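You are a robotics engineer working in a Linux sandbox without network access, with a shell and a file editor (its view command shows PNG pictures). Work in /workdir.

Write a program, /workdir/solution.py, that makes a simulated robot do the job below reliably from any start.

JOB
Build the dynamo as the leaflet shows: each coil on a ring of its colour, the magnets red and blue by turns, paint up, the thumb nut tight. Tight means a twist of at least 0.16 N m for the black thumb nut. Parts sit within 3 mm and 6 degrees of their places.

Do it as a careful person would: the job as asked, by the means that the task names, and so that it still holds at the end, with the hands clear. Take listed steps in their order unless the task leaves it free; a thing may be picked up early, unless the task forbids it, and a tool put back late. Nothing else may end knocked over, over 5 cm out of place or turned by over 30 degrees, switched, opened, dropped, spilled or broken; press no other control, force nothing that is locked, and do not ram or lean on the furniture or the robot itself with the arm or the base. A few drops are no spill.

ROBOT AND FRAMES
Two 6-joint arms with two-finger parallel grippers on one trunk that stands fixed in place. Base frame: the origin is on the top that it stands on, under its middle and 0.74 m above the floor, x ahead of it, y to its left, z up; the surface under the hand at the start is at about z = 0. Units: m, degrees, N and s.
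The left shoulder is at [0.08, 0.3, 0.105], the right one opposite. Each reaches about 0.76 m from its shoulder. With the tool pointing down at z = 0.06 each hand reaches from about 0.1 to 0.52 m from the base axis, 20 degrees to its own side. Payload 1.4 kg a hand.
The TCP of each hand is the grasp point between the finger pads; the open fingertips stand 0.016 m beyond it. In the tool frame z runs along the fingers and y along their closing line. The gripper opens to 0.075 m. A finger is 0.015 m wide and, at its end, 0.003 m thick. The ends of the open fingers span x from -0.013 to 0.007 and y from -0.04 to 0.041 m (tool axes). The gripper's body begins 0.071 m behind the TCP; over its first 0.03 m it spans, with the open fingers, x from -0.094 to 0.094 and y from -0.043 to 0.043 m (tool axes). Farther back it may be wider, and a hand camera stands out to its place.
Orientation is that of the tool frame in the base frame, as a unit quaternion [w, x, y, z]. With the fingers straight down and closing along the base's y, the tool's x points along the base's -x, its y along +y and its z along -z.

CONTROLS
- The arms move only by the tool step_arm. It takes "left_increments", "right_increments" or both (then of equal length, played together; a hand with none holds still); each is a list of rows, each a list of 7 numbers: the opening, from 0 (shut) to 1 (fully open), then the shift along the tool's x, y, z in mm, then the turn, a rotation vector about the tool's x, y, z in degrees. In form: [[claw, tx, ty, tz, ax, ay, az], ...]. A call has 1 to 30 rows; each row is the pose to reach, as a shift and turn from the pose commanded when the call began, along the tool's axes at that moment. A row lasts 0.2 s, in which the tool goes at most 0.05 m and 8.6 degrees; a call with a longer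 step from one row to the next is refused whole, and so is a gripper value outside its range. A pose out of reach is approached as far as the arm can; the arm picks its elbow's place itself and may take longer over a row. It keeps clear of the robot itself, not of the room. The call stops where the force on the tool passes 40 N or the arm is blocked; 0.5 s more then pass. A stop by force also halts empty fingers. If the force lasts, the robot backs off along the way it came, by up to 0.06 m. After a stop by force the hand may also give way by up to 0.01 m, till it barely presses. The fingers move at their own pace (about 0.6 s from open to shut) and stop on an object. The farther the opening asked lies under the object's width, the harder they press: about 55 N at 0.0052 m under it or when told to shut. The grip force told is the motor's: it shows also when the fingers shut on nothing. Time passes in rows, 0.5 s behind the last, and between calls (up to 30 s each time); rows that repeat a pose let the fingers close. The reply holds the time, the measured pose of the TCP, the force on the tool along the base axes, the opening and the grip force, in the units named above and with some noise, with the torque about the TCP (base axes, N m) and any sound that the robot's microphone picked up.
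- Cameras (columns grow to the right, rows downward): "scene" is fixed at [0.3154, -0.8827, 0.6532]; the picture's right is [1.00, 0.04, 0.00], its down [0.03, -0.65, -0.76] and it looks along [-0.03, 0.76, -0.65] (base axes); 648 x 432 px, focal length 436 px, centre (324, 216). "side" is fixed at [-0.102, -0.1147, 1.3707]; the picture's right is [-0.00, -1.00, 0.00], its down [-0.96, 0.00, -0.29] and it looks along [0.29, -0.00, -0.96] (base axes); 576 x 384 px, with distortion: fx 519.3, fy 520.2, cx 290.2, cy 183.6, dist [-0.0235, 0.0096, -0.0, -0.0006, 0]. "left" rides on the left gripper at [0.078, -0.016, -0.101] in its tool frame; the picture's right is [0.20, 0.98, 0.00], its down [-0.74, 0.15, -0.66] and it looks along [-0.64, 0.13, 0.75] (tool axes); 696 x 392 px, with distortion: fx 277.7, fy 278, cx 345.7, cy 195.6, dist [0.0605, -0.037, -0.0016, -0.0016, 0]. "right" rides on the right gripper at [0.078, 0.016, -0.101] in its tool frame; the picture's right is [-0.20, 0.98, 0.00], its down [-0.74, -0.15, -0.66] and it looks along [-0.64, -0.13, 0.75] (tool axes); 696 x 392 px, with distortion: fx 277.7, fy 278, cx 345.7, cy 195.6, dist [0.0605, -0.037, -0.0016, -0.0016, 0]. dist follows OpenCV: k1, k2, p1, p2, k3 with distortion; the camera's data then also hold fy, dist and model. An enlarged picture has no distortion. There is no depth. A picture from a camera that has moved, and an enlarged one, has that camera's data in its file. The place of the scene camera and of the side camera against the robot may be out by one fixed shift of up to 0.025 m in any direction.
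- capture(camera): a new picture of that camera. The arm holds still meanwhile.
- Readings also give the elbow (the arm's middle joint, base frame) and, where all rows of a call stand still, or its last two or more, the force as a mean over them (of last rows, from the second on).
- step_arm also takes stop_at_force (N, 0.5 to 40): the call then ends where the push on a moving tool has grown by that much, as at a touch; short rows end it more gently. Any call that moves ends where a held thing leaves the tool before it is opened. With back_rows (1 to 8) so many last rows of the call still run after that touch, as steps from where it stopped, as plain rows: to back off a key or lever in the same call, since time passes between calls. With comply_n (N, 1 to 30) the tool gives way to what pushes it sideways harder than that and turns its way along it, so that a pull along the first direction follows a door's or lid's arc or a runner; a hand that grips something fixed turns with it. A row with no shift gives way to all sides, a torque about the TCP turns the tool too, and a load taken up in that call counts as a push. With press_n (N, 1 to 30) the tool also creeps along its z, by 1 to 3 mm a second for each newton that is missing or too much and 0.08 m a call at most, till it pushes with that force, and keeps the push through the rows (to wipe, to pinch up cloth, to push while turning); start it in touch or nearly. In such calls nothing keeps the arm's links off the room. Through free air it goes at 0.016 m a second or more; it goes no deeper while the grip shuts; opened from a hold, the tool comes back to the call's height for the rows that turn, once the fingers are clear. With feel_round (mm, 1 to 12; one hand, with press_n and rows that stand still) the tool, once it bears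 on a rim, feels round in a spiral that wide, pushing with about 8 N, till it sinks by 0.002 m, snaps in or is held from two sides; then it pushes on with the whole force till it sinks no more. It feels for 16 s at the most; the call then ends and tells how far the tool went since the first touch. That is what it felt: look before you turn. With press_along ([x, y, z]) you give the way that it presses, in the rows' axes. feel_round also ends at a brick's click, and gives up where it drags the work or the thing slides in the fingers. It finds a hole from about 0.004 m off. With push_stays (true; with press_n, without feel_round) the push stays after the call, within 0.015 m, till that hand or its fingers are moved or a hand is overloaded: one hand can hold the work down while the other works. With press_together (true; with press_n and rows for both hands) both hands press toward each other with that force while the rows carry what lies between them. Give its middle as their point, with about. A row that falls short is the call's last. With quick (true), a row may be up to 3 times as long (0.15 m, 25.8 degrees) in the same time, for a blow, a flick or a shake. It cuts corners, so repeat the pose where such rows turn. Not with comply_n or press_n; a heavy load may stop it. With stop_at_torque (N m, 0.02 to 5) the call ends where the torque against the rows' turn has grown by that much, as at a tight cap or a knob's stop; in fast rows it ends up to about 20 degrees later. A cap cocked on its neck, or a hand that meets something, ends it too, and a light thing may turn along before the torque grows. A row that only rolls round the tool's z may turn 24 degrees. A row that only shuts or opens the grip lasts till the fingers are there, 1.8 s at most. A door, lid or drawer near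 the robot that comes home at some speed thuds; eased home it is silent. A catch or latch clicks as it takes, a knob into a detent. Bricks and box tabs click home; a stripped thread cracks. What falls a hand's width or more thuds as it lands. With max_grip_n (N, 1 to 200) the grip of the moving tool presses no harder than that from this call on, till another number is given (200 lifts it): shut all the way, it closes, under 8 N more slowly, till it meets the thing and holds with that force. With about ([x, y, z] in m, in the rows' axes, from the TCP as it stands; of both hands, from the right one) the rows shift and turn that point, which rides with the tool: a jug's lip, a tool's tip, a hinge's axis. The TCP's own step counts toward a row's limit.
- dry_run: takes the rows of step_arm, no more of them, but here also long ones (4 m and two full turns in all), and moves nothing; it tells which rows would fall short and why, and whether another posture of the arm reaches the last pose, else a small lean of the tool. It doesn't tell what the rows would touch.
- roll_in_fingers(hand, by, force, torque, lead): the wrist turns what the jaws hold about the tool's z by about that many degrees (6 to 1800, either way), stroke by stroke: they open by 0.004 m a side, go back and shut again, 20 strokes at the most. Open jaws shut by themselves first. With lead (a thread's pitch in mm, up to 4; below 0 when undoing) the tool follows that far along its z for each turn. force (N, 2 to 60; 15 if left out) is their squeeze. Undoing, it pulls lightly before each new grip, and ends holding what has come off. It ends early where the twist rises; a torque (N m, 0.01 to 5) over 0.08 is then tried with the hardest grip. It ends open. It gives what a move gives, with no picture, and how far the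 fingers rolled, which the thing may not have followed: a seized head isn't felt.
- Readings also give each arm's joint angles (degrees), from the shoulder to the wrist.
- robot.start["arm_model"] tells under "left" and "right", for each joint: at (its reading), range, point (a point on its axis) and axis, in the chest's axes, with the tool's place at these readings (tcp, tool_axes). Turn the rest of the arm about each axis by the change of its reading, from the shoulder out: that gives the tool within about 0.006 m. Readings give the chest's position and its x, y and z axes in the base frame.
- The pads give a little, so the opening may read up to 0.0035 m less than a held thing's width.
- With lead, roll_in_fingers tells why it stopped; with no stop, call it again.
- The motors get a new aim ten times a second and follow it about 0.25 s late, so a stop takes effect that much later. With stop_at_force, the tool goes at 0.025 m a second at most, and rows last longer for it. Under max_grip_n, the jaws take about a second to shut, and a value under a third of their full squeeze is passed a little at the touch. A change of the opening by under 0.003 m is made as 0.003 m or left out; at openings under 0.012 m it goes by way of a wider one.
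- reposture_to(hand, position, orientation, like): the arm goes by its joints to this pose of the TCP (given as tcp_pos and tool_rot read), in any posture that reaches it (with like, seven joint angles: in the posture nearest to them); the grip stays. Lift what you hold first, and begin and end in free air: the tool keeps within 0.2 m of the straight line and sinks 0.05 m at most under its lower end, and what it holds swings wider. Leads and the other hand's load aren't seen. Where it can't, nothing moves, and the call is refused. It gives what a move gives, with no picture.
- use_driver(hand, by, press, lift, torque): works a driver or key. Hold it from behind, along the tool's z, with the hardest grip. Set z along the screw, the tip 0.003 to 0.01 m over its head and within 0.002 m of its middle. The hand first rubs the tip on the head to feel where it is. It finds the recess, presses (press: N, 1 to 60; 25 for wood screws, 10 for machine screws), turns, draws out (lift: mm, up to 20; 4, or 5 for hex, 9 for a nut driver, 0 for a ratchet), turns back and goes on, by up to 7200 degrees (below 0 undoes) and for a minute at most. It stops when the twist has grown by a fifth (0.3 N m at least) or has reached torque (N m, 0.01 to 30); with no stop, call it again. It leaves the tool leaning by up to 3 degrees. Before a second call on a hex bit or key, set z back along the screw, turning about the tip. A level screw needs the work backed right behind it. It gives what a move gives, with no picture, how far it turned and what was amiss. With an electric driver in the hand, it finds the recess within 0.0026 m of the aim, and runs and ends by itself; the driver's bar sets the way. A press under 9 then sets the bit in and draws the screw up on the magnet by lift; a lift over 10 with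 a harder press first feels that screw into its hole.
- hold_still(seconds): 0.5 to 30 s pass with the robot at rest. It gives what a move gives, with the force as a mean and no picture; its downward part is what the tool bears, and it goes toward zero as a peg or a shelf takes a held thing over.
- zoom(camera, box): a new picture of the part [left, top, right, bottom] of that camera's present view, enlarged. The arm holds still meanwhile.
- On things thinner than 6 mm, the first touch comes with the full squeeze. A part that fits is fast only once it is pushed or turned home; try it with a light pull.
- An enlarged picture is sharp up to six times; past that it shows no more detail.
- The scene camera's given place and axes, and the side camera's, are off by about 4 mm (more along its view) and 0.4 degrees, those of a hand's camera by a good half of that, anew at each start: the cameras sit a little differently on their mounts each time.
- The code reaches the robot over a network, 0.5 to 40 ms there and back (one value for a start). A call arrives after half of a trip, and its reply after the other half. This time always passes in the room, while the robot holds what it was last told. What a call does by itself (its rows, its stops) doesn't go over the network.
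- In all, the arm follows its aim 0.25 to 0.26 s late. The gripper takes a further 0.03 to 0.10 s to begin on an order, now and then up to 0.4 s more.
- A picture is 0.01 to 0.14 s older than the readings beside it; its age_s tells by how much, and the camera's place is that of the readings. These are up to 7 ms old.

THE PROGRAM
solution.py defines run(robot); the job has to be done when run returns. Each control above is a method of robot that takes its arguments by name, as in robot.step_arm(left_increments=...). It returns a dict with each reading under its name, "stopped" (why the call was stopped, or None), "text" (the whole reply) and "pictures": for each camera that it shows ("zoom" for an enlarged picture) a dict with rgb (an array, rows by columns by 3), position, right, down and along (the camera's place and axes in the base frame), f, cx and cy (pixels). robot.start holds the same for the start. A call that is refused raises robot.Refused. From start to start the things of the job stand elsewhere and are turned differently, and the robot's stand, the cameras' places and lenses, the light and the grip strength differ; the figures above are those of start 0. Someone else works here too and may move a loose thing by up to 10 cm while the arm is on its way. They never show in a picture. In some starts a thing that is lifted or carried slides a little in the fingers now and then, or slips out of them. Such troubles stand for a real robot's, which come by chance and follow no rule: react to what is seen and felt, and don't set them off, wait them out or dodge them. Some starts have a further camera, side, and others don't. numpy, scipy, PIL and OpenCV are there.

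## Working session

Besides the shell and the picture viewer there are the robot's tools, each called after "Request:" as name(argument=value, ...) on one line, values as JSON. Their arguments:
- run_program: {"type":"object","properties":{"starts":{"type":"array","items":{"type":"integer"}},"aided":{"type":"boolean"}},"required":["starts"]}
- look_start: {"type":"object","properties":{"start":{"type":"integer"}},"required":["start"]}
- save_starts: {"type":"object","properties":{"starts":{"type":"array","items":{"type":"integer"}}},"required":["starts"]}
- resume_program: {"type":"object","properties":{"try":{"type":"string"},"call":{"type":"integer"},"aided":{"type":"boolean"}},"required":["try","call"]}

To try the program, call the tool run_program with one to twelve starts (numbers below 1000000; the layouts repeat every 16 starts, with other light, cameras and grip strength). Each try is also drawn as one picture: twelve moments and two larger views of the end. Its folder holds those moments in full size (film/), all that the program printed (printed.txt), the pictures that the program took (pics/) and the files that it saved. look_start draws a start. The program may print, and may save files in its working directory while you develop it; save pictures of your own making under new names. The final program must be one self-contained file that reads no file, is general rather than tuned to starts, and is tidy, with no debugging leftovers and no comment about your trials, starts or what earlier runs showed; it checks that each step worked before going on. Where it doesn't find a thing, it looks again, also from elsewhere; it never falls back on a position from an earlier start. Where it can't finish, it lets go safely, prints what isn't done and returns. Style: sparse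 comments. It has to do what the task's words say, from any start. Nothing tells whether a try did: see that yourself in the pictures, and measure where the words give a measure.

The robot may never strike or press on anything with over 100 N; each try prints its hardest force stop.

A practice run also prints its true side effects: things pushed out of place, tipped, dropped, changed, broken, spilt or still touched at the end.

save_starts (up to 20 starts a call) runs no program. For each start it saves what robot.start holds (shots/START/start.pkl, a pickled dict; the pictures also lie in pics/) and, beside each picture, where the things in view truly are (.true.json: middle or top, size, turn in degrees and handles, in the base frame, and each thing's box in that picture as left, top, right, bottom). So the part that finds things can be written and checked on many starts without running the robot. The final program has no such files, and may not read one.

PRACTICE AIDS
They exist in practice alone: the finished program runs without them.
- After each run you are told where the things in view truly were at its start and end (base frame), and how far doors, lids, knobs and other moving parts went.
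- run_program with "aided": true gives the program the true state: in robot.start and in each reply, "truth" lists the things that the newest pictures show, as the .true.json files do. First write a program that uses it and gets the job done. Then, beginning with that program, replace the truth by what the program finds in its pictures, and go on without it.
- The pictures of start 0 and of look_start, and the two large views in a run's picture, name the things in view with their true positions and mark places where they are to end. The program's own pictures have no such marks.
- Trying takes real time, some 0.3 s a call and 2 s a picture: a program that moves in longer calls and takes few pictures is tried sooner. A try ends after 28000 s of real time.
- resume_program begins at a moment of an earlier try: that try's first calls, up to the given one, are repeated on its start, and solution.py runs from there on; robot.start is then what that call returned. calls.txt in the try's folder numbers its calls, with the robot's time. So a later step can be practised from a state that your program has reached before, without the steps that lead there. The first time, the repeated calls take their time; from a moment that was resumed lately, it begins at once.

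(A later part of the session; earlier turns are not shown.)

```bash
cd /workdir && cat p2_vis.py
```

```text
# A rim is a level circle on a part (origin: the middle of its foot). The part's own colour is
# found `inset` mm from it. `arc` is the stretch in view: its middle, counted from the side
# that faces the camera, and its half width. Only plain rims serve for the first, wide search.
Rim = namedtuple('Rim', 'radius z inset arc plain rough x y', defaults=(True, 0.0, 0.0, 0.0))
Solid = namedtuple('Solid', 'x y radius foot top')
Probe = namedtuple('Probe', 'tone radius z arc x y', defaults=(0.0, 0.0))
Shape = namedtuple('Shape', 'radius height rims probes solids', defaults=((),))
ALL, NEAR, FAR = (0, 180), (0, 62), (180, 85)

PLATE_TOP, PEG_TOP, SHAFT_TOP = 12.0, 32.0, 73.3
DISC_TOP, POCKET_TOP = 3.8, 10.9
PEGS = polar(54.0, np.arange(6) * 60.0)
POCKETS = polar(55.0, np.arange(4) * 90.0)


def coil_shape(colour):
    rims = [Rim(18, 18, -5, FAR), Rim(7.5, 18, 5, ALL), Rim(18, 18, -5, NEAR, False),
            Rim(18, 16, None, NEAR, False), Rim(18, 0, None, NEAR, False)]
    return Shape(18, 18, rims, [[Probe(colour, 10, 18, ALL), Probe(colour, 16, 18, ALL)],
                                [Probe('-' + colour, 21, 18, FAR)]])


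def magnet_shape(colour):
    rims = [Rim(12.5, 15, -4, FAR), Rim(12.5, 5.7, -2.5, NEAR), Rim(12.5, 15, -4, NEAR, False),
            Rim(12.33, 0, None, NEAR, False)]
    return Shape(12.5, 16, rims, [[Probe(colour, 4, 16, ALL), Probe(colour, 10.5, 16, ALL)],
                                  [Probe('-' + colour, 15, 16, FAR), Probe('-' + colour, 12.5, 2, NEAR)]])


def stator_shape():
    rims = [Rim(83.27, PLATE_TOP, -3, ALL, False)]
    for x, y, _ in PEGS:
        rims += [Rim(22.6, PLATE_TOP, -2.5, ALL, x=x, y=y), Rim(14.15, PLATE_TOP, 2.5, ALL, False, x=x, y=y)]
    probes = [[Probe('paint', 20.3, PLATE_TOP, ALL, x, y) for x, y, _ in PEGS],
              [Probe('dark', 25, PLATE_TOP, ALL, x, y) for x, y, _ in PEGS],
              [Probe('dark', 80, PLATE_TOP, ALL)], [Probe('-dark', 88, PLATE_TOP, FAR), Probe('-dark', 90, 0, NEAR)]]
    solids = [Solid(0, 0, 5, 0, SHAFT_TOP)] + [Solid(x, y, 6.75, 0, PEG_TOP) for x, y, _ in PEGS]
    return Shape(85, PLATE_TOP, rims, probes, solids)


def rotor_shape():
    rims = [Rim(75, DISC_TOP, -2, ALL), Rim(20.96, 26, -2.2, ALL), Rim(16.6, 26, 2.2, ALL)]
    for x, y, _ in POCKETS:
        rims += [Rim(16.2, POCKET_TOP, -1.1, ALL, x=x, y=y), Rim(14, POCKET_TOP, 1.1, ALL, x=x, y=y)]
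    probes = [[Probe('orange', 72, DISC_TOP, ALL), Probe('orange', 30, DISC_TOP, ALL)],
              [Probe('-orange', 79, DISC_TOP, FAR), Probe('-orange', 79, 0, NEAR)]]
    solids = [Solid(0, 0, 21, 0, 26)] + [Solid(x, y, 16.2, 0, POCKET_TOP) for x, y, _ in POCKETS]
    return Shape(75, DISC_TOP, rims, probes, solids)


SHAPES = {
    'stator': stator_shape(),
    'rotor': rotor_shape(),
    'yellow': coil_shape('yellow'), 'green': coil_shape('green'), 'white': coil_shape('white'),
    'red': magnet_shape('red'), 'blue': magnet_shape('blue'),
    'sleeve': Shape(9, 24, [Rim(9, 24, -1.5, ALL), Rim(6.05, 24, 1.5, NEAR), Rim(5.5, 23.3, -2, FAR),
                            Rim(9, 0, -2, NEAR)],
                    [[Probe('brass', 9, 4, (0, 45)), Probe('brass', 9, 12, (0, 45)), Probe('brass', 9, 20, (0, 45))],
                     [Probe('dim', 3, 24, ALL)], [Probe('-dark', 7.5, 24, ALL)],
                     [Probe('-brass', 12, 24, FAR), Probe('-brass', 12, 0, NEAR)]]),
    'bearing': Shape(15, 9, [Rim(12.55, 9, -2.1, ALL), Rim(8.3, 9, 2.1, ALL), Rim(5.55, 8.5, None, NEAR, False)],
                     [[Probe('dark', 10.4, 9, ALL)], [Probe('-dark', 7, 9, ALL), Probe('-dark', 13.8, 9, ALL)]]),
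    'nut': Shape(16, 15, [Rim(15.5, 15, -4, FAR, rough=0.5), Rim(5.4, 15, 4, ALL),
                          Rim(15.5, 4, -2, NEAR, rough=0.5)],
                 [[Probe('dark', 7.5, 15, ALL), Probe('dark', 13.5, 15, ALL)],
                  [Probe('-dark', 19, 15, FAR), Probe('-dark', 22, 2, NEAR)]]),
}

TONES = {
    'wood': lambda a, b, v: (abs(a) < 0.14) & (abs(b) < 0.24) & (v > -0.85),
    'yellow': lambda a, b, v: (abs(a) < 0.22) & (b > 0.45) & (v > 0.0),
    'green': lambda a, b, v: (a < -0.6) & (b > -0.2) & (v > -0.8),
    'white': lambda a, b, v: (a < -0.1) & (a > -0.45) & (b < -0.2) & (b > -0.65) & (v > 0.08),
    'paper': lambda a, b, v: (a < -0.08) & (a > -0.45) & (b < -0.2) & (b > -0.65) & (v > -0.5),
    'red': lambda a, b, v: (a > 0.45) & (b < 0.05) & (v > -0.9),
    'blue': lambda a, b, v: (a < -0.3) & (b < -0.65),
    'orange': lambda a, b, v: (a > 0.38) & (b > 0.1),
    'brass': lambda a, b, v: (a > -0.08) & (a < 0.5) & (b > 0.3) & (v < 0.2),
    'dark': lambda a, b, v: (v < -0.75) & (abs(a) < 0.6),
    'dim': lambda a, b, v: v < -0.5,
    'gold': lambda a, b, v: (a > -0.25) & (a < 0.5) & (b > 0.3),
    'steel': lambda a, b, v: (abs(a + 0.2) < 0.25) & (abs(b + 0.35) < 0.3) & (v > -0.75),
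    'black': lambda a, b, v: (abs(a + 0.1) < 0.45) & (b > -0.9) & ((v < -0.75) | (v < -0.15) & (b < -0.25)),
}


def log_tones(rgb):
    level = np.log(rgb + 8.0)
    return np.stack([level[..., 0] - level[..., 1], level[..., 1] - level[..., 2], level.max(-1)], -1)


class View:
    """A picture with its camera. `blind` marks what the robot's own hand hides."""

    def __init__(self, picture, wood=None):
        self.rgb = np.asarray(picture['rgb'], np.float32)
        self.size = np.array(self.rgb.shape[1::-1])
        u, _, vt = np.linalg.svd(np.array([picture['right'], picture['down'], picture['along']], float).T)
        self.pose = frame(np.array(picture['position']) * 1000, u @ vt)
        self.reading, self.width = None, 0.0
        self.focal = np.array([picture['f'], picture.get('fy') or picture['f']], float)
        self.centre = np.array([picture['cx'], picture['cy']], float) - 0.5
        self.lens = picture.get('dist')
        self.blind = np.zeros(self.rgb.shape[:2], np.uint8)
        self.tones = log_tones(cv2.GaussianBlur(self.rgb, (0, 0), 0.6))
        self.masks = {}
        self.wood = self.wood_tone() if wood is None else wood

    def wood_tone(self):
        tones = self.tones[::4, ::4].reshape(-1, 3)
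        a, b, v = tones.T
        likely = (a > 0.08) & (a < 0.36) & (b > 0.2) & (b < 0.62) & (v > 4.1)
        return np.median(tones[likely], 0) if likely.sum() > 300 else np.array([0.21, 0.38, 4.9])

    @property
    def eye(self):
        return self.pose[:3, 3]

    def mask(self, tone):
        if tone not in self.masks:
            if tone[0] == '-':
                self.masks[tone] = ~self.mask(tone[1:])
            elif tone == 'paint':
                self.masks[tone] = self.mask('yellow') | self.mask('green') | self.mask('white')
            else:
                self.masks[tone] = TONES[tone](*np.moveaxis(self.tones - self.wood, -1, 0))
        return self.masks[tone]

    def bend(self, flat):
        if self.lens is None:
            return flat
        k1, k2, p1, p2, k3 = self.lens
        x, y = np.clip(flat[..., 0], -2, 2), np.clip(flat[..., 1], -2, 2)
        r2 = np.minimum(x * x + y * y, 2.3)
        gain = r2 * (k1 + r2 * (k2 + r2 * k3))
        return flat + np.stack([x * gain + 2 * p1 * x * y + p2 * (r2 + 2 * x * x),
                                y * gain + 2 * p2 * x * y + p1 * (r2 + 2 * y * y)], -1)

    def project(self, points):
        seen = (points - self.eye) @ self.pose[:3, :3]
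        return self.bend(seen[..., :2] / np.maximum(seen[..., 2:], 1.0)) * self.focal + self.centre

    def on_level(self, pixels, z):
        bent = (np.asarray(pixels, float) - self.centre) / self.focal
        flat = bent
        for _ in range(4):
            flat = flat + bent - self.bend(flat)
        rays = np.concatenate([flat, np.ones_like(flat[..., :1])], -1) @ self.pose[:3, :3].T
        return self.eye + rays * (z - self.eye[2]) / np.minimum(rays[..., 2:], -0.02)

    def scale_at(self, point):
        return self.focal[0] / max((point - self.eye) @ self.pose[:3, 2], 1.0)

    def lookup(self, pixels):
        """Row and column of each pixel, and whether the picture shows it."""
        whole = np.rint(np.clip(pixels, -9, 9999)).astype(int)
        inside = ((whole >= 2) & (whole < self.size - 2)).all(-1)
        cols, rows = np.moveaxis(np.clip(whole, 0, self.size - 1), -1, 0)
        return rows, cols, inside & (self.blind[rows, cols] == 0)

    def colours(self, pixels):
        pixels = pixels.astype(np.float32)
        return cv2.remap(self.rgb, pixels[..., 0], pixels[..., 1], cv2.INTER_LINEAR, borderMode=cv2.BORDER_REPLICATE)

    def cover(self, points):
        hull = cv2.convexHull(np.clip(self.project(points), -5000, 5000).astype(np.int32))
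        cv2.fillConvexPoly(self.blind, hull, 1)


def hidden(points, eye, solids, margin=0.6):
    """Which points lie behind one of the upright cylinders, seen from the eye."""
    rise = np.maximum(eye[2] - points[..., 2], 1.0)
    way = eye[:2] - points[..., :2]
    result = np.zeros(points.shape[:-1], bool)
    for x, y, radius, foot, top in solids:
        offset = np.array([x, y]) - points[..., :2]
        first = np.maximum(foot - points[..., 2], 0) / rise
        last = (top - points[..., 2]) / rise
        share = np.clip((offset * way).sum(-1) / np.maximum((way * way).sum(-1), 1e-6), first, last)
        gap = np.linalg.norm(offset - share[..., None] * way, axis=-1)
        result |= (last > first + 1e-3) & (gap < radius + margin)
    return result


def arc_angles(item, eye, count):
    middle, half = item.arc
    return bearing_of(eye[:2] - (item.x, item.y)) + middle + half * (2 * np.arange(count) + 1 - count) / count


def likeness(view, groups, pose, shifts, solids=()):
    """How well the tones round each shifted place match the probes, from 0 to 1."""
    eye = apply(inverse(pose), view.eye)
    score = np.ones(len(shifts))
    for group in groups:
        hits, seen, total = np.zeros(len(shifts)), np.zeros(len(shifts)), 0
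        for probe in group:
            count = int(np.clip(probe.radius * probe.arc[1] / 150, 5, 28))
            points = polar(probe.radius, arc_angles(probe, eye, count), probe.z) + (probe.x, probe.y, 0)
            points = points[~hidden(points, eye, solids, 0.0)]
            rows, cols, shown = view.lookup(view.project(apply(pose, points[None] + shifts[:, None])))
            hits += (view.mask(probe.tone)[rows, cols] & shown).sum(1)
            seen += shown.sum(1)
            total += len(points)
        score *= hits / np.maximum(seen, max(0.35 * total, 1))
    return score


def outline_match(view, rims, pose, shifts, width, solids=()):
    """How much of the rims has an edge within `width` mm at each shifted place, from 0 to 1."""
    eye = apply(inverse(pose), view.eye)
    sides = []
    for rim in rims:
        angles = arc_angles(rim, eye, 16)
        points = np.array([polar(rim.radius + side * (width + rim.rough), angles, rim.z) for side in (-1, 1)])
        points += (rim.x, rim.y, 0)
        sides.append(points[:, ~hidden(points.mean(0), eye, solids)])
    pixels = [view.project(apply(pose, points[None] + shifts[:, None])) for points in np.concatenate(sides, 1)]
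    if not pixels[0].size:
        return np.zeros(len(shifts))
    shown = view.lookup(pixels[0])[2] & view.lookup(pixels[1])[2]
    contrast = np.linalg.norm(view.colours(pixels[0]) - view.colours(pixels[1]), axis=-1)
    return (shown * contrast ** 2 / (contrast ** 2 + 200)).sum(1) / np.maximum(shown.sum(1), shown.shape[1] / 2)


def grid(span, step):
    line = np.arange(-round(span / step), round(span / step) + 1) * step
    return np.stack([*np.meshgrid(line, line), np.zeros((len(line),) * 2)], -1).reshape(-1, 3)


def best_shift(view, groups, pose, span, step, solids=()):
    """Slides the probes over the part's own level; gives the best pose and its score."""
    shifts = grid(span, step)
    score = likeness(view, groups, pose, shifts, solids)
    best = shifts[np.argmax(score)]
    plateau = (score >= score.max() - 0.03) & (np.linalg.norm(shifts - best, axis=1) < 4 * step)
    return pose @ frame(shifts[plateau].mean(0)), float(score.max())


def height_over(view, tone, radius, pose):
    """How far above its place a part stands whose seat fixes its axis, from the far edge of its top."""
    heights = np.arange(-4, 12, 0.5)
    probes = [[Probe(tone, radius - 1.3, 15, ALL)], [Probe('-' + tone, radius + 1.3, 15, FAR)]]
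    score = likeness(view, probes, pose, heights[:, None] * UP)
    return heights[score > score.max() - 0.1].mean() if score.max() > 0.7 else None


def find_edges(view, rim, pose, reach, solids):
    """Searches across a rim for its edge; gives the points, where they show, and the normals."""
    eye = apply(inverse(pose), view.eye)
    middle = np.array([rim.x, rim.y, 0.0])
    scale = view.scale_at(apply(pose, middle))
    angles = arc_angles(rim, eye, int(np.clip(rim.radius * scale * rim.arc[1] / 110, 12, 96)))
    points = polar(rim.radius, angles, rim.z) + middle
    pixels = view.project(apply(pose, points))
    tangent = view.project(apply(pose, polar(rim.radius, angles + 0.1, rim.z) + middle)) - pixels
    tangent /= np.maximum(np.linalg.norm(tangent, axis=1, keepdims=True), 1e-9)
    normal = np.stack([-tangent[:, 1], tangent[:, 0]], -1) * np.sign(rim.inset or 1)
    span = max((reach + rim.rough) * scale, 1.5)
    shown = ~hidden(points, eye, solids)
    for side in (-1, 0, 1):
        shown &= view.lookup(pixels + side * min(span, 4) * normal)[2]
    if shown.sum() < 3:
        return np.zeros((0, 3)), np.zeros((0, 2)), np.zeros((0, 2)), np.zeros(0, bool)
    points, pixels, tangent, normal, angles = (v[shown] for v in (points, pixels, tangent, normal, angles))
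    step = max(0.5, span / 16)
    steps = np.arange(-int(span / step) - 7, int(span / step) + 8) * step
    line = pixels[:, None] + steps[None, :, None] * normal[:, None]
    profile = sum(view.colours(line + side * tangent[:, None]) for side in (-1, 0, 1)) / 3
    slope = np.linalg.norm(profile[:, 8:-4] - profile[:, 4:-8], axis=2)
    weight = np.exp(-0.7 * (steps[6:-6] / span) ** 2) * view.lookup(line[:, 6:-6])[2]
    if rim.inset:
        face = view.colours(view.project(apply(pose, polar(rim.radius + rim.inset, angles, rim.z) + middle))[None])
        off = log_tones(profile[:, :-12] + 20) - log_tones(np.median(face[0], 0) + 20)
        weight = weight / (1 + ((off / (0.35, 0.35, 0.4)) ** 2).sum(-1))
    peak = (slope[:, 1:-1] >= slope[:, :-2]) & (slope[:, 1:-1] >= slope[:, 2:])
    worth = (slope * weight)[:, 1:-1] * peak
    row, at = np.arange(len(points)), worth.argmax(1) + 1
    before, top, after = (slope[row, at + k] for k in (-1, 0, 1))
    fine = np.clip(0.5 * (after - before) / np.maximum(2 * top - before - after, 1e-6), -1, 1)
    return points, pixels + (steps[at + 6] + fine * step)[:, None] * normal, normal, (top > 5) & (worth.max(1) > 0.7)


# The share of the points on the plain rims that lie on an edge, their number, and that share for all rims.
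Fit = namedtuple('Fit', 'pose quality count support', defaults=(0.0, 0, 0.0))


def better(a, b):
    return b if b.quality + b.support > a.quality + a.support else a


def fit(view, shape, pose, reaches, slack=(8.0, 5.0), solids=()):
    """Fits the shape's rims to the edges in the view. `slack`: the trust in the pose, mm and degrees."""
    solids = list(shape.solids) + list(solids)
    stiffness = np.repeat([1 / slack[0], 1 / np.radians(slack[1])], 3)
    first, scale = pose, view.scale_at(pose[:3, 3])
    for reach in reaches:
        rims = [rim for rim in shape.rims if rim.plain or reach < 0.7]
        edges = [find_edges(view, rim, pose, reach, solids) for rim in rims]
        points, pixels, normal, clear = (np.concatenate(column) for column in zip(*edges))
        sizes = [len(edge[0]) for edge in edges]
        rough = np.repeat([rim.rough for rim in rims], sizes)
        plain = np.repeat([rim.plain for rim in rims], sizes)
        spread = np.maximum(reach * scale / 4, 0.45) + 1.5 * rough * scale
        for _ in range(4):
            world = apply(pose, points)
            shown = view.project(world)
            miss = ((pixels - shown) * normal).sum(1)
            along = np.stack([((view.project(world + axis * 0.1) - shown) * normal).sum(1) * 10
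                              for axis in np.eye(3)], -1)
            rows = np.hstack([along, np.cross(world - pose[:3, 3], along)])
            weight = clear / (spread ** 2 + miss ** 2) * spread ** 2 / (spread ** 2 + 0.3 * miss ** 2)
            drift = np.append(pose[:3, 3] - first[:3, 3], turn_of(pose[:3, :3] @ first[:3, :3].T))
            change = np.linalg.solve(np.diag(stiffness ** 2) + rows.T @ (rows * weight[:, None]),
                                     rows.T @ (miss * weight) - stiffness ** 2 * drift)
            pose = frame(pose[:3, 3] + change[:3], turn(change[3:]) @ pose[:3, :3])
    good = clear & (abs(miss) < 0.6 + (0.08 + 1.4 * rough) * scale)
    return Fit(pose, (good & plain).sum() / max(plain.sum(), 1), int(plain.sum()), good.sum() / max(len(good), 1))


def locate(view, shape, pose, span, slack, solids=()):
    """The best fit of the shape within about `span` mm of the pose."""
    solids = list(solids)
    shifts = grid(span, 1.0)
    tone = likeness(view, shape.probes, pose, shifts, solids)
    hiding = solids + list(shape.solids)
    scores = []
    for depth in (0.0, -0.03, 0.03):
        start = frame((pose[:3, 3] - view.eye) * depth) @ pose
        match = outline_match(view, shape.rims, start, shifts * (1 + depth), 0.8, hiding)
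        scores += [(score, start, shift * (1 + depth), shift)
                   for score, shift in zip(match * (3 + tone), shifts)]
    best, tried = Fit(pose), []
    for _, start, step, shift in sorted(scores, key=lambda score: -score[0]):
        if all(np.linalg.norm(shift - other) > 1.5 for other in tried):
            tried.append(shift)
            best = better(best, fit(view, shape, start @ frame(step), (1.5, 1.0, 0.6, 0.5), slack, solids))
            if min(best.quality, best.support + 0.15) > 0.88 or len(tried) > 5:
                break
    return best


def locate_wheel(view, shape, pose, span, slack, solids=()):
    """For the stator and the rotor: the rims round the axis give the place, then the others the heading."""
    hub = [rim for rim in shape.rims if rim.x == rim.y == 0]
    first = [rim for rim in shape.rims if rim.x > 0 and abs(rim.y) < 1]
    count = (len(shape.rims) - len(hub)) // len(first)
    if span > 8:
        pose = best_shift(view, shape.probes[-2:], pose, span, max(span / 30, 1.5), solids)[0]
    pose = locate(view, shape._replace(rims=[rim._replace(plain=True) for rim in hub]), pose, 7, slack, solids).pose
    headings = np.arange(360) - 180 // count
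    match = outline_match(view, [rim._replace(x=0, y=0) for rim in first], pose, polar(first[0].x, headings), 1.0)
    pose = pose @ frame(axes=about_z(headings[match.reshape(count, -1).sum(0).argmax()]))
    best = Fit(pose)
    for off in (0, 2.3, -2.3):
        best = better(best, fit(view, shape, pose @ frame(axes=about_z(off)), (1.5, 1, 0.6, 0.5), slack, solids))
        if best.quality > 0.88:
            break
    return best


def find(view, kind, pose, span, slack, solids=()):
    search = locate_wheel if kind in ('stator', 'rotor') else locate
    return search(view, SHAPES[kind], pose, span, slack, solids)


# A part seen from any side: the tones that give it away, the least score of a true match, its
# cylinders (radius, foot, top), and bands of tone that face down (-1), outward (0) or up (1).
Band = namedtuple('Band', 'tone radius z facing')
Skin = namedtuple('Skin', 'tones least bodies bands')


def bands(tone, radii, heights, facing):
    return [Band(tone, radius, z, facing) for radius in radii for z in heights]


def both_ends(tone, radii, height):
    return bands(tone, radii, [0], -1) + bands(tone, radii, [height], 1)


SKINS = {
    **{colour: Skin((colour, 'orange'), 0.21, [(18, 0, 18)],
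                    both_ends(colour, [10, 15.5], 18) + bands(colour, [18], [1, 17], 0)
                    + bands('orange', [17], [5, 9, 13], 0)) for colour in ('yellow', 'green', 'white')},
    **{colour: Skin((colour,), 0.3, [(12.5, 0, 15.5)],
                    bands('black', [5, 10], [0], -1) + bands('black', [12.5], [2.5], 0)
                    + bands(colour, [5, 10], [16], 1) + bands(colour, [12.5], [8, 13], 0)) for colour in ('red', 'blue')},
    'sleeve': Skin(('gold',), 0.42, [(9, 0, 24)], both_ends('gold', [7.5], 24) + bands('gold', [9], [3, 9, 15, 21], 0)),
    'bearing': Skin(('steel', 'dark'), 0.32, [(15, 0, 9)], both_ends('steel', [7, 13.8], 9) + both_ends('dark', [10, 11], 9)),
    'nut': Skin(('black',), 0.53, [(15.7, 4, 15), (9, 0, 4)],
                bands('black', [13], [4], -1) + bands('black', [7.5], [0], -1) + bands('black', [8, 13], [15], 1)
                + bands('black', [15], [7, 12], 0)),
    'rotor': Skin(('orange',), 0.2, [(75, 0, DISC_TOP), (21, DISC_TOP, 26)],
                  bands('orange', [35, 55, 70], [DISC_TOP], 1) + bands('orange', [19], [26], 1)
                  + bands('-orange', [3], [19], 1)),
}


def skin_match(views, skin, middles, axes, width):
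    """How well parts with these middles and axes match the views in tone and outline, from 0 to 1."""
    half = max(top for _, _, top in skin.bodies) / 2
    sums = np.zeros((4, len(middles)))
    for view in views:
        sight = view.eye - middles
        distance = np.linalg.norm(sight, axis=1, keepdims=True)
        end_on = (sight * axes).sum(1, keepdims=True) / distance
        near = sight - axes * end_on * distance
        near /= np.maximum(np.linalg.norm(near, axis=1, keepdims=True), 1e-6)
        across = np.cross(axes, near)

        def pixels(radius, angles, z):
            ring = polar(radius, angles)[None]
            return view.project(middles[:, None] + ring[..., :1] * near[:, None] + ring[..., 1:2] * across[:, None]
                                + (z - half + 0 * end_on)[..., None] * axes[:, None])

        for tone, radius, z, facing in skin.bands:
            angles = np.arange(0, 360, 45) if facing else np.linspace(-55, 55, 5)
            weight = np.maximum(facing * end_on, 0) if facing else np.sqrt(1 - np.minimum(end_on ** 2, 1))
            rows, cols, shown = view.lookup(pixels(radius, angles, z))
            sums[0] += (weight * view.mask(tone)[rows, cols] * shown).mean(1)
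            sums[1] += (weight * np.maximum(shown, 0.3)).mean(1)
        way = np.sign(end_on)
        for radius, foot, top in skin.bodies:
            middle, reach = (foot + top) / 2, (top - foot) / 2
            for angles, side in ((np.linspace(110, 250, 7), way), (np.linspace(-70, 70, 7), -way), ((-88, 88), 0 * way)):
                inner, outer = (pixels(radius + grow, angles, middle + side * (reach + grow)) for grow in (-width, width))
                shown = view.lookup(inner)[2] & view.lookup(outer)[2]
                contrast = (np.log((view.colours(inner) + 12) / (view.colours(outer) + 12)) ** 2).sum(-1)
                sums[2] += radius * (shown * contrast / (contrast + 0.15)).sum(1)
                sums[3] += radius * np.maximum(shown, 0.3).sum(1)
    return (sums[0] / np.maximum(sums[1], 1e-6)) ** 2 * sums[2] / sums[3]


def toned_places(views, kind, near):
    """Places in the air round `near` that show the part's tones in all views."""
    places = (grid(130, 4) + (*near[:2], 0) + np.arange(6, 76, 4)[:, None, None] * UP).reshape(-1, 3)
    worth, seen = np.ones(len(places)), np.zeros(len(places))
    for view in views:
        own = np.any([view.mask(tone) for tone in SKINS[kind].tones], 0)
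        size = SHAPES[kind].radius * view.scale_at(near)
        inner, outer = (cv2.blur(np.float32(own & (view.blind == 0)), (1 + int(size * share),) * 2) for share in (1.3, 4))
        rows, cols, shown = view.lookup(view.project(places))
        worth = np.where(shown, np.minimum(worth, (inner - 0.7 * outer)[rows, cols]), worth)
        seen += shown
    return places, worth * (seen > 1)


def locate_fallen(views, kind, near, bodies):
    """The best pose, in any attitude, of a part that has come to rest near a place, and its score.

    A random search that narrows down. `bodies` are the known things, which it may lie on but not in.
    """
    skin, random = SKINS[kind], np.random.default_rng(0)
    radius, half = SHAPES[kind].radius, max(top for _, _, top in skin.bodies) / 2

    def gap(points):
        level, rise = (np.hypot(points[:, :1] - bodies[:, 0], points[:, 1:2] - bodies[:, 1]) - bodies[:, 2],
                       points[:, 2:] - bodies[:, 4])
        return np.hypot(np.maximum(level, 0), np.maximum(rise, 0)).min(1)

    places, worth = toned_places(views, kind, near)
    worth *= (gap(places) > 3) & ((places[:, 2] < radius + 6) | (gap(places) < radius + 25))
    places = places[np.argsort(-worth)[:np.clip((worth > 0.4 * worth.max()).sum(), 1, 1500)]]
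    middles = places[random.integers(len(places), size=12000)]
    axes = np.zeros_like(middles) + UP
    for mm, spread, width in ((1.5, 2, 3), (3, 0.4, 2.5), (2.5, 0.3, 2), (2, 0.2, 1.5), (1.3, 0.12, 1.2),
                              (0.8, 0.07, 1), (0.5, 0.04, 1)):
        moved = random.random((len(middles), 1)) > 0.05
        middles = middles + moved * random.normal(0, mm, middles.shape)
        axes = (axes + moved * random.normal(0, spread, axes.shape)) * np.sign(random.random(moved.shape) - 0.1)
        steep, room = abs(axes[:, 2]) > 0.7 * np.linalg.norm(axes, axis=1), gap(middles)
        alone = room > np.hypot(radius, half) + 4
        square = alone | (random.random(len(axes)) < 0.2)
        axes[square] *= np.where(steep[square, None], UP, 1 - UP)
        axes /= np.linalg.norm(axes, axis=1, keepdims=True)
        rest = np.where(steep, half, radius)[alone]
        middles[alone, 2] = np.clip(middles[alone, 2], rest - 3, rest + 3)
        possible = (room > min(radius, half) - 3) & (steep | (kind != 'rotor'))
        scores = skin_match(views, skin, middles, axes, width) * possible * (0.88 + 0.12 * square)
        order = np.argsort(-scores)[:1500]
        cells = np.rint(np.hstack([middles[order] / (4 * mm), axes[order] / max(2 * spread, 0.3)]))
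        kept = order[np.sort(np.unique(cells, axis=0, return_index=True)[1])[:int(60 * mm)]]
        score, middles, axes = scores[kept[0]], np.repeat(middles[kept], 40, 0), np.repeat(axes[kept], 40, 0)
    return frame(middles[0] - half * axes[0], between(UP, axes[0])), score
```

```bash
cd /workdir && cat dev.py lg.sh dr.py fake.py && ls runs/019_start92 && grep -n "did not get\|meet" runs/019_start92/log.txt | head -30
```

```text
# ---- development logger (not part of the final program)
import pickle as _pk, time as _tm, traceback as _tb
_LOG, _REC, _N = [], [], [0]
np.set_printoptions(precision=2, suppress=True, linewidth=200)
def say(*a):
    _LOG.append(f'[{_N[0]}] ' + ' '.join(str(np.round(x, 2)) if isinstance(x, (float, np.floating, np.ndarray)) else str(x) for x in a))
class _Rec:
    def __init__(s, robot):
        s._r = robot; s.start = robot.start; s.Refused = robot.Refused
    def __getattr__(s, name):
        f = getattr(s._r, name)
        def call(**kw):
            t = _tm.time()
            try: r = f(**kw)
            except s._r.Refused as e:
                say('REFUSED', name, e); _REC.append((name, kw, str(e))); raise
            _N[0] += 1
            _REC.append((name, kw, {k: ({c: {**p, 'rgb': cv2.imencode('.webp', np.asarray(p['rgb']), [cv2.IMWRITE_WEBP_QUALITY, 101])[1]} for c, p in v.items()} if k == 'pictures' else v) for k, v in r.items()}))
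            if name not in ('capture', 'zoom', 'dry_run'):
                h = kw.get('hand') or ('left' if 'left_increments' in kw else 'right'); rows = kw.get(h + '_increments') or [[0] * 7]
                say('   ', name[:4], h[0], len(rows), np.array(rows[-1]), {k: (np.round(v, 2).tolist()) for k, v in kw.items() if 'incre' not in k and k != 'hand'} or '', '->', np.array(r[h + '_tcp_pos']) * 1000, 'F', np.array(r[h + '_ft_force']), 'w', r[h + '_grip_width'] * 1000, *(('T', np.array(r[h + '_wrist_torque'])) if 'stop_at_torque' in kw or kw.get('max_grip_n') in (10, 60) or rows[-1][1:] == [0, 0, 0, 0, 0, 4] else ()), 't', r['clock'], r['stopped'] or '',
                    ' | '.join(l for l in r['text'].split('\n') if l != r['stopped'] and not l.startswith(("left_", "right_", "chest", "clock", "left joints", "right joints"))))
            return r
        return call
_run = run
_print = print
def print(*a): say('PRINT', *a); _P.append(' '.join(map(str, a)).replace('Trying again: the ', '')[:28])
_P = []
def run(robot):
    try: _run(robot if getattr(robot, 'replay', 0) is True else _Rec(robot))
    except Exception as e: _print("CRASH", repr(e)); say(_tb.format_exc())
    finally:
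        _print('|'.join(_P))
        if getattr(robot, 'replay', 0) is not True:
            open('log.txt', 'w').write('\n'.join(_LOG) + '\n'); _pk.dump((robot.start, _REC), open('rec.pkl', 'wb'))
def _d(p): return f'{np.round(p[:3,3],2)} tilt {np.round(np.degrees(turn_of(between(UP,p[:3,2])))[:2],2)} yaw {bearing_of(p[:3,0]):.1f}'
def _n(x):
    if isinstance(x, Arm): return x.name
    if isinstance(x, Part): return f'{x.kind}@{np.round(x.place, 1)}'
    if isinstance(x, Seat): return f'seat({x.on.kind},{np.round(x.place)})'
    if isinstance(x, np.ndarray) and x.shape == (4, 4): return _d(x)
    if isinstance(x, Fit): return f'fit({_d(x.pose)} q {x.quality:.2f}/{x.support:.2f} n {x.count})'
    if isinstance(x, (tuple, list)): return '(' + ', '.join(_n(y) for y in x[:6]) + ')'
    if isinstance(x, (float, np.floating)): return f'{x:.2f}'
    if isinstance(x, View): return 'view'
    return str(x)
_FITS = []
def _best(n0): return [_n(max(_FITS[n0:], key=lambda x: (x[0], len(x[2].rims), x[3].quality + x[3].support))[3])] if len(_FITS) > n0 else []
def _watch(cls, name, before=False, extra=None):
    f = getattr(cls, name, None)
    if f is None: return
    def g(self, *a, **k):
        if before: say('>>', name, *map(_n, a))
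        n0 = len(_FITS)
        try: r = f(self, *a, **k)
        except (Trouble, GiveUp) as e:
            if not hasattr(e, 'said'): say('!!', name, type(e).__name__, e, *(_best(n0) if not before else ()))
            e.said = 1; raise
        if not before or r is not None or extra: say('<<', name, *([] if before else map(_n, a)), *(('=', _n(r)) if r is not None else ()), *(_best(n0) if not before else ()), *(extra(self, *a) if extra else ()))
        return r
    setattr(cls, name, g)
_fit = fit
def fit(view, shape, pose, reaches, slack=(8.0, 5.0), solids=()):
    r = _fit(view, shape, pose, reaches, slack, solids)
    _FITS.append((_N[0], view if _KEEP else None, shape, r, pose, solids, view.blind.copy() if _KEEP else None)); return r
_KEEP = False
for _x in 'mount pick hand_over push_in screw_down free_hand rescue examine set_down tamp turn_over'.split(): _watch(Job, _x, True)
_watch(Job, 'survey', True, lambda s: ['\n  '.join(_n(p) + f' {p.doubt:.1f}' for p in s.bench.parts), 'missing', s.bench.missing(), s.bench.front[::8], [np.degrees(a.offsets) for a in s.arms], s.stator.place, [a.tips_found for a in s.arms]])
_sight = Job.sight
def _sight2(s, a, w, *r):
    n0 = len(_FITS)
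    try: p = _sight(s, a, w, *r)
    except Trouble as e: say('!! sight', e, *_best(n0)); e.said = 1; raise
    f = max([x[3] for x in _FITS[n0:] if x[2] is w.shape], key=lambda f: f.quality)
    say('<< sight', w.kind, _d(p), f'q {f.quality:.2f} n {f.count} moved', np.linalg.norm((f.pose - p)[:3, 3]), *(['held', _d(inverse(p) @ a.load.pose)[:-9]] if a.load else [])); return p
Job.sight = _sight2
_watch(Job, 'close_look'); _watch(Job, 'see_in_seat'); _watch(Job, 'plan')
_watch(Job, 'look_in_hand', False, lambda s, a, *r: ['local', a.load.local[:3, 3], np.degrees(a.load.local[:2, 2])] if a.load else [])
#!/bin/bash
# lg.sh run from to [pattern]
awk -F'[][]' -v a=${2:-0} -v b=${3:-99999} '/^\[/{n=$2} n>=a && n<=b' runs/$1/log.txt | sed 's/right joints allow.*//; s/left joints allow.*//; s/  */ /g; s/\[ /[/g' | grep -E "${4:-.}" | grep -vE '^ *(File|~|\^)' | cut -c1-${W:-210}
import sys; from rec import *
st,rec=load(sys.argv[1]); lo,hi=map(int,sys.argv[2:4]); i=0
for n,k,r in rec:
    if not isinstance(r,str): i+=1
    if lo<=i<=hi and n=='dry_run': print(i,[x for x in k if 'incre' in x][0][0],r['text'][:330].replace('\n',' | '))
# kinematic stand-in (no pictures) to catch coding errors in planning
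from V import *
import V,pickle,sys,time
from truth import truth
np.set_printoptions(precision=1,suppress=True,linewidth=200)
class Fake:
    def __init__(s,n): s.start=pickle.load(open(f'shots/{n}/start.pkl','rb')); s.r=dict(s.start); s.rows=0
    def step_arm(s,**k):
        h='left' if 'left_increments' in k else 'right'; rows=np.array(k[h+'_increments']); assert len(rows)<=30
        w,x,y,z=s.r[h+'_tool_rot']; T=frame(np.array(s.r[h+'_tcp_pos'])*1000,Rotation.from_quat([x,y,z,w]).as_matrix()); prev=np.eye(4)
        for r in rows:
            P=frame(r[1:4],turn(np.radians(r[4:]))); D=inverse(prev)@P; prev=P
            assert np.linalg.norm(D[:3,3])<50 and np.degrees(np.linalg.norm(turn_of(D)))<8.6 and 0<=r[0]<=1
            W=apply(T@P,hand_points(round(max(r[0]*75,s.held*1000)))); a=np.clip(((W[:,0]-s.leaf[0])*.58+W[:,2]*.81),0,326); Q=np.stack([s.leaf[0]+a*.58,np.clip(W[:,1],s.leaf[1]-210,s.leaf[1]+210),a*.81],1)
            s.clear=min(s.clear,(round(np.linalg.norm(W-Q,axis=1).min()),s.what))
        T=T@P; q=Rotation.from_matrix(T[:3,:3]).as_quat(); s.r=dict(s.r); s.rows+=len(rows)+2.5
        s.r[h+'_tcp_pos']=T[:3,3]/1000; s.r[h+'_tool_rot']=[q[3],*q[:3]]; s.r[h+'_grip_width']=max(r[0]*.075,s.held); s.n+='stop_at_torque' in k; s.r['stopped']='torque' if 'stop_at_torque' in k and s.n>11 else None; s.r[h+'_wrist_torque']=[0,0,0.3*(s.n>11)]; return s.r
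    held=n=0
    class Refused(Exception): pass
    def dry_run(s,**k): return {'text':''}
    def roll_in_fingers(s,**k): return s.r
LEAF={0:(515,-105),1:(523,-154),2:(470,132),3:(514,-111),4:(530,40),5:(516,130),6:(523,35),7:(466,-26),8:(509,-77),9:(474,-114),10:(500,-15),11:(509,-90),12:(508,-89),13:(513,61),14:(525,-35),15:(520,-40)}
STAT={2:(253,40),8:(303,-10),9:(253,-110),13:(303,-10)}
for n in map(int,sys.argv[1:]):
    R=Fake(n); J=Job(R); T=truth(n); t0=time.time()
    if n==1: T.append(('white',286,-57))
    S=[t[1:] for t in T if t[0]=='stator'] or [STAT[n]]
    J.bench.stator=Part('stator',frame((*S[0],0))); J.bench.parts=[Part(k,frame((x,y,0))) for k,x,y in T if k in STOCK]
    lx,ly=LEAF[n]; J.bench.front[:]=lx+190; J.bench.front[abs(MAP_Y-ly)<214]=lx; R.leaf=(lx,ly); R.clear=(999,); R.what=''
    J.survey=lambda:None; J.recover=lambda k:None; J.ring_votes=np.eye(3)[[1,2,0,1,2,0]]; J.right.tips_found=J.left.tips_found=True
    def cl(a,p): R.held=HOLDS[p.kind].width/1000; return True
    J.close_look=cl; J.look_in_hand=lambda a:None; J.sight=lambda a,p,*r:p.pose; J.see_in_seat=lambda *a:np.eye(4)
    out=[]; pk=J.pick
    def pick(a,p,lean,roll): out.append(f'{p.kind[:3]}:{a.name[0]}{lean}'); R.what=f'{p.kind}{p.place[:2].round()}'; pk(a,p,lean,roll)
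    J.pick=pick
    try: J.build(); J.clear_hands()
    except (GiveUp,Trouble) as e: out.append(repr(e))
    print(n,R.clear,f'{time.time()-t0:.0f}s sim {R.rows*.2:.0f}s',' '.join(out))
calls.txt
film
film.png
log.txt
pics
printed.txt
rec.pkl
solution.py
182:[204]     step r 12 [  0.65 105.9  233.94  61.77  -8.39  -1.67 -29.99]  -> [142.4 165.3 189. ] F [1.6 5.5 2. ] w 48.6 t 218.2  right hand out of reach, approached as far as the arm can: row 6 (row 6: the arm would meet the other arm; short by 0.028 m and 4.0 degrees)
183:[205]     step r 11 [   0.65  -95.57  -69.47 -113.55    0.11   -0.22   -0.06]  -> [142.4 165.3 188.9] F [0.1 4.1 2.9] w 48.6 t 219.0  right hand out of reach, approached as far as the arm can: row 1 (row 1: the arm would meet the other arm; short by 0.006 m and 0.0 degrees)
184:[205] !! pick Trouble the right arm did not get through
185:[205] PRINT Trying again: the right arm did not get through.
192:[237]     step r 13 [  0.65 107.53  67.15 127.38  -5.53  11.55 -19.11]  -> [139.3 164.1 190.4] F [1.  5.5 2.6] w 48.6 t 225.0  right hand out of reach, approached as far as the arm can: row 7 (row 7: the arm would meet the other arm; short by 0.026 m and 4.0 degrees)
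193:[238]     step r 11 [   0.65  -82.54  -75.83 -118.64    0.13   -0.2    -0.06]  -> [139.3 164.  190.3] F [0.7 5.4 2.6] w 48.6 t 225.7  right hand out of reach, approached as far as the arm can: row 1 (row 1: the arm would meet the other arm; short by 0.006 m and 0.0 degrees)
194:[238] !! pick Trouble the right arm did not get through
195:[238] PRINT Trying again: the right arm did not get through.
202:[270]     step r 11 [  0.65  93.93  75.71 129.91  -4.09  11.68  -9.37]  -> [145.5 166.1 191.6] F [-0.5 -1.  -1.3] w 48.6 t 231.5  right hand out of reach, approached as far as the arm can: row 5 (row 5: the arm would meet the other arm; short by 0.018 m and 2.0 degrees)
204:[271] !! pick Trouble the right arm did not get through
205:[271] PRINT Trying again: the right arm did not get through.
212:[303]     step r 12 [  0.65 113.93  92.52 136.93  -4.3   15.46  -9.31]  -> [138.5 165.9 193. ] F [0.5 4.  1.5] w 48.6 t 238.3  right hand out of reach, approached as far as the arm can: row 6 (row 6: the arm would meet the other arm; short by 0.029 m and 3.0 degrees)
213:[304]     step r 11 [   0.65  -85.42  -74.19 -120.21    0.13   -0.19   -0.06]  -> [138.6 165.5 193.2] F [-0.9 -3.1 -2.7] w 48.6 t 239.0  right hand out of reach, approached as far as the arm can: row 1 (row 1: the arm would meet the other arm; short by 0.006 m and 0.0 degrees)
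214:[304] !! pick Trouble the right arm did not get through
215:[304] PRINT Trying again: the right arm did not get through.
222:[336]     step r 12 [  0.65  95.6   75.22 130.43  -3.45  11.73  -8.89]  -> [140.3 165.2 194.2] F [-0.2  5.   1.9] w 48.8 t 244.8  right hand out of reach, approached as far as the arm can: row 6 (row 6: the arm would meet the other arm; short by 0.033 m and 4.0 degrees)
224:[337] !! pick Trouble the right arm did not get through
225:[337] PRINT Trying again: the right arm did not get through.
232:[369]     step r 12 [  0.65 118.65  90.79 144.02  -4.41  15.97  -8.97]  -> [134.4 165.3 189.9] F [-0.2 -1.4 -1.5] w 48.8 t 251.7  right hand out of reach, approached as far as the arm can: row 6 (row 6: the arm would meet the other arm; short by 0.016 m and 2.0 degrees)
233:[370]     step r 10 [   0.65  -81.85  -70.53 -118.55    0.13   -0.18   -0.06]  -> [134.4 165.3 190. ] F [0.8 1.3 0.1] w 48.8 t 252.4  right hand out of reach, approached as far as the arm can: row 1 (row 1: the arm would meet the other arm; short by 0.006 m and 0.0 degrees)
234:[370] !! pick Trouble the right arm did not get through
235:[370] PRINT Trying again: the right arm did not get through.
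239:[373]     step r 2 [  0.81  -6.7    0.46 -13.51  -0.02  -2.    -0.06]  -> [134.5 165.3 193.3] F [-0.7 -4.  -2. ] w 60.8 t 254.8  right hand out of reach, approached as far as the arm can: row 1 (row 1: the arm would meet the other arm; short by 0.007 m and 1.0 degrees)
242:[402]     step r 11 [  0.65  84.07  70.46 121.41  -3.1   10.3   -8.14]  -> [131.2 160.8 191. ] F [0.8 7.  3.2] w 48.8 t 257.9  right hand out of reach, approached as far as the arm can: row 5 (row 5: the arm would meet the other arm; short by 0.008 m and 1.0 degrees)
243:[403]     step r 10 [   0.65  -75.44  -68.34 -123.1     0.13   -0.18   -0.06]  -> [131.2 160.3 190.7] F [0.7 4.9 2.6] w 48.8 t 258.7  right hand out of reach, approached as far as the arm can: row 1 (row 1: the arm would meet the other arm; short by 0.007 m and 0.0 degrees)
244:[403] !! pick Trouble the right arm did not get through
245:[403] PRINT Trying again: the right arm did not get through.
251:[406]     step r 2 [  0.81  -6.45   0.43 -13.63  -0.04  -2.    -0.05]  -> [131.1 161.4 193.1] F [-0.7 -3.8 -3.1] w 60.8 t 261.1  right hand out of reach, approached as far as the arm can: row 1 (row 1: the arm would meet the other arm; short by 0.009 m and 1.0 degrees)
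```

```bash
cd /workdir && W=260 ./lg.sh 019_start92 0 45 "survey|@|missing" | head -40; W=260 ./lg.sh 019_start92 165 240; python3 dr.py 019_start92 172 203 | cut -c1-300
```

```text
[0] >> survey
[26] << survey yellow@[436.1 84.1 0. ] 0.9
 yellow@[148.7 187.1 0. ] 1.0
 green@[430.3 15.6 0. ] 0.9
 green@[178.4 -48.8 0. ] 1.0
 white@[353.4 30.3 0. ] 0.9
 white@[192. 24.1 0. ] 1.0
 sleeve@[386.9 158.5 -0. ] 1.0
 bearing@[377.1 94.4 0. ] 0.9
 bearing@[449.1 -111.1 0. ] 1.2
 rotor@[383. -339.5 0. ] 1.1
 red@[219.6 -229.6 0. ] 0.7
 red@[261.2 -345.3 -0. ] 0.9
 blue@[190.5 -361.5 0. ] 0.9
 blue@[152.7 -240.7 0. ] 0.9
 nut@[503.8 -498.3 -0. ] 1.2 missing [] [702. 702. 702. 702. 702. 702. 702. 512. 512. 512. 512. 512. 512. 512. 702. 702. 702. 702. 702. 702. 702. 702. 702.] [array([-0.33, 0.64, -0.68, 1.04, 1.19, -0.28]), array([-1.14, 1.02, -1.45, -0.24, -1.84, 5.41])] [302.
[27] << plan green@[178.4 -48.8 0. ] seat(stator,[54. 0. 12.]) = (right, 0, [356.87 -114.46 32. ] tilt [180. 0.] yaw -148.0)
[27] >> pick right green@[178.4 -48.8 0. ] 0 0.00
[31] << close_look right green@[175.5 -49.6 2.6] fit([175.58 -49.57 3.54] tilt [0.37 0.38] yaw 0.0 q 1.00/0.98 n 153)
[190] << plan yellow@[63.6 158.9 0. ] seat(stator,[27. -47. 12.]) = (right, 16, [326.39 -160.09 33.31] tilt [-76.34 145.15] yaw -152.3)
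[190] >> pick right yellow@[63.6 158.9 0. ] 16 0.00
[201] step l 12 [0.19 129.18 -82.25 -4.33 -1.02 -0.83 -80.94] -> [284.9 161.5 148.5] F [0. -0.3 -0.9] w 14.9 t 210.2 
[202] step l 12 [0.19 130.56 36.66 -4.61 -0.12 -1.53 -81.97] -> [289. 297.7 149.9] F [1.5 -0.5 0.6] w 14.9 t 213.2 
[203] step r 13 [0.65 90.88 400.01 31.42 -7.37 -10.45 -60.47] -> [291.3 65.6 128.7] F [-2.3 -5.1 -2.8] w 48.6 t 216.5 
[204] step r 12 [0.65 105.9 233.94 61.77 -8.39 -1.67 -29.99] -> [142.4 165.3 189. ] F [1.6 5.5 2. ] w 48.6 t 218.2 right hand out of reach, approached as far as the arm can: row 6 (row 6: the arm would meet the other arm; short by 0.028 m and 4.0 degrees)
[205] step r 11 [0.65 -95.57 -69.47 -113.55 0.11 -0.22 -0.06] -> [142.4 165.3 188.9] F [0.1 4.1 2.9] w 48.6 t 219.0 right hand out of reach, approached as far as the arm can: row 1 (row 1: the arm would meet the other arm; short by 0.006 m and 0.0 degrees)
[205] !! pick Trouble the right arm did not get through
[205] PRINT Trying again: the right arm did not get through.
[205] >> free_hand
[206] step r 1 [0.65 0. 0. 0. 0. 0. 0. ] -> [142.4 165.2 189. ] F [1.4 3.6 1.6] w 48.6 t 219.7 
[207] step r 1 [0.81 0. 0. 0. 0. 0. 0. ] -> [142.6 165.4 189.3] F [-0.5 -1.8 -2.5] w 60.6 t 220.6 
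[208] step r 2 [0.81 -6.47 0.88 -13.61 -0.36 -1.97 0.05] -> [142.7 164.7 207.2] F [-0.3 -6. -3.1] w 60.6 t 221.7 
[235] << plan yellow@[63.6 158.9 0. ] seat(stator,[27. -47. 12.]) = (right, 16, [326.39 -160.09 33.31] tilt [-76.34 145.15] yaw -152.3)
[235] >> pick right yellow@[63.6 158.9 0. ] 16 0.00
[237] step r 13 [0.65 107.53 67.15 127.38 -5.53 11.55 -19.11] -> [139.3 164.1 190.4] F [1. 5.5 2.6] w 48.6 t 225.0 right hand out of reach, approached as far as the arm can: row 7 (row 7: the arm would meet the other arm; short by 0.026 m and 4.0 degrees)
[238] step r 11 [0.65 -82.54 -75.83 -118.64 0.13 -0.2 -0.06] -> [139.3 164. 190.3] F [0.7 5.4 2.6] w 48.6 t 225.7 right hand out of reach, approached as far as the arm can: row 1 (row 1: the arm would meet the other arm; short by 0.006 m and 0.0 degrees)
[238] !! pick Trouble the right arm did not get through
[238] PRINT Trying again: the right arm did not get through.
[238] >> free_hand
[239] step r 1 [0.65 0. 0. 0. 0. 0. 0. ] -> [139.3 164. 190.3] F [1. 4.2 2.5] w 48.6 t 226.5 
[240] step r 1 [0.81 0. 0. 0. 0. 0. 0. ] -> [139.1 164.5 193. ] F [-1.1 -4.7 -2.7] w 60.6 t 227.4 
172 r right hand would fall short: row 5, 6, 7 (row 5: the arm would meet the robot's body; short by 0.03 m and 4.0 degrees; no clear posture reaches the last pose from here)
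173 r right hand would fall short: row 3, 4, 5, 6, 7 (row 3: joint 6 at its end (1 is at the shoulder); short by 0.148 m and 122.0 degrees; no clear posture reaches the last pose from here)
174 r right hand would fall short: row 5, 6, 7 (row 5: the arm would meet the robot's body; short by 0.024 m and 3.0 degrees; no clear posture reaches the last pose from here)
175 r right hand would fall short: row 3, 4, 5, 6, 7 (row 3: the arm would meet the other arm; short by 0.02 m and 4.0 degrees; no clear posture reaches the last pose from here)
176 r right hand would fall short: row 4, 5, 6, 7 (row 4: the arm would meet the other arm; short by 0.052 m and 6.0 degrees; no clear posture reaches the last pose from here)
177 r right hand would fall short: row 3, 4, 5, 6, 7 (row 3: joint 6 at its end (1 is at the shoulder); short by 0.14 m and 113.0 degrees; no clear posture reaches the last pose from here; it does with the tool turned by [27.0, -13.0, -4.0] degrees about the base axes)
178 r right hand would fall short: row 4, 5, 6, 7 (row 4: the arm would meet the other arm; short by 0.068 m and 8.0 degrees; no clear posture reaches the last pose from here)
179 r right hand would fall short: row 4, 5, 6, 7 (row 4: the arm would meet the other arm; short by 0.064 m and 7.0 degrees; no clear posture reaches the last pose from here)
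180 r right hand would fall short: row 3, 4, 5, 6, 7 (row 3: the arm would meet the other arm; short by 0.013 m and 2.0 degrees; no clear posture reaches the last pose from here)
181 r right hand would fall short: row 7 (row 7: the arm would meet the robot's body; short by 0.004 m and 0.0 degrees; no clear posture reaches the last pose from here; it does with the tool turned by [-1.0, -29.0, -9.0] degrees about the base axes)
182 r right hand would fall short: row 5, 6, 7 (row 5: the arm would meet the robot's body; short by 0.038 m and 4.0 degrees; no clear posture reaches the last pose from here; it does with the tool turned by [28.0, -9.0, 5.0] degrees about the base axes)
183 r right hand would fall short: row 5, 6, 7 (row 5: the arm would meet the robot's body; short by 0.038 m and 4.0 degrees; no clear posture reaches the last pose from here)
184 r right hand would fall short: row 5, 6, 7 (row 5: the arm would meet the robot's body; short by 0.018 m and 2.0 degrees; no clear posture reaches the last pose from here)
185 r right hand would fall short: row 5, 6, 7 (row 5: the arm would meet the robot's body; short by 0.038 m and 4.0 degrees; no clear posture reaches the last pose from here)
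186 r right hand would fall short: row 5, 6, 7 (row 5: joint 6 at its end (1 is at the shoulder); short by 0.032 m and 155.0 degrees; no clear posture reaches the last pose from here)
187 r right hand would fall short: row 5, 6, 7 (row 5: the arm would meet the robot's body; short by 0.035 m and 4.0 degrees; no clear posture reaches the last pose from here)
188 r right hand would fall short: row 4, 5, 6, 7 (row 4: the arm would meet the other arm; short by 0.07 m and 335.0 degrees; no clear posture reaches the last pose from here)
189 r right hand would fall short: row 3, 4, 5, 6, 7 (row 3: joint 4 at its end (1 is at the shoulder); short by 0.021 m and 1.0 degrees; no clear posture reaches the last pose from here)
190 r every row is in reach
191 r right hand would fall short: row 7 (row 7: the arm would meet the robot's body; short by 0.004 m and 0.0 degrees; no clear posture reaches the last pose from here; it does with the tool turned by [-1.0, -29.0, -9.0] degrees about the base axes)
192 r right hand would fall short: row 5, 6, 7 (row 5: the arm would meet the robot's body; short by 0.038 m and 4.0 degrees; no clear posture reaches the last pose from here; it does with the tool turned by [28.0, -9.0, 5.0] degrees about the base axes)
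193 r right hand would fall short: row 5, 6, 7 (row 5: the arm would meet the robot's body; short by 0.038 m and 4.0 degrees; no clear posture reaches the last pose from here)
194 r right hand would fall short: row 5, 6, 7 (row 5: the arm would meet the robot's body; short by 0.018 m and 2.0 degrees; no clear posture reaches the last pose from here)
195 r right hand would fall short: row 5, 6, 7 (row 5: the arm would meet the robot's body; short by 0.038 m and 4.0 degrees; no clear posture reaches the last pose from here)
196 r right hand would fall short: row 5, 6, 7 (row 5: joint 6 at its end (1 is at the shoulder); short by 0.032 m and 155.0 degrees; no clear posture reaches the last pose from here)
197 r right hand would fall short: row 5, 6, 7 (row 5: the arm would meet the robot's body; short by 0.035 m and 4.0 degrees; no clear posture reaches the last pose from here)
198 r right hand would fall short: row 4, 5, 6, 7 (row 4: the arm would meet the other arm; short by 0.07 m and 335.0 degrees; no clear posture reaches the last pose from here)
199 r right hand would fall short: row 3, 4, 5, 6, 7 (row 3: joint 4 at its end (1 is at the shoulder); short by 0.021 m and 1.0 degrees; no clear posture reaches the last pose from here)
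200 r every row is in reach
```

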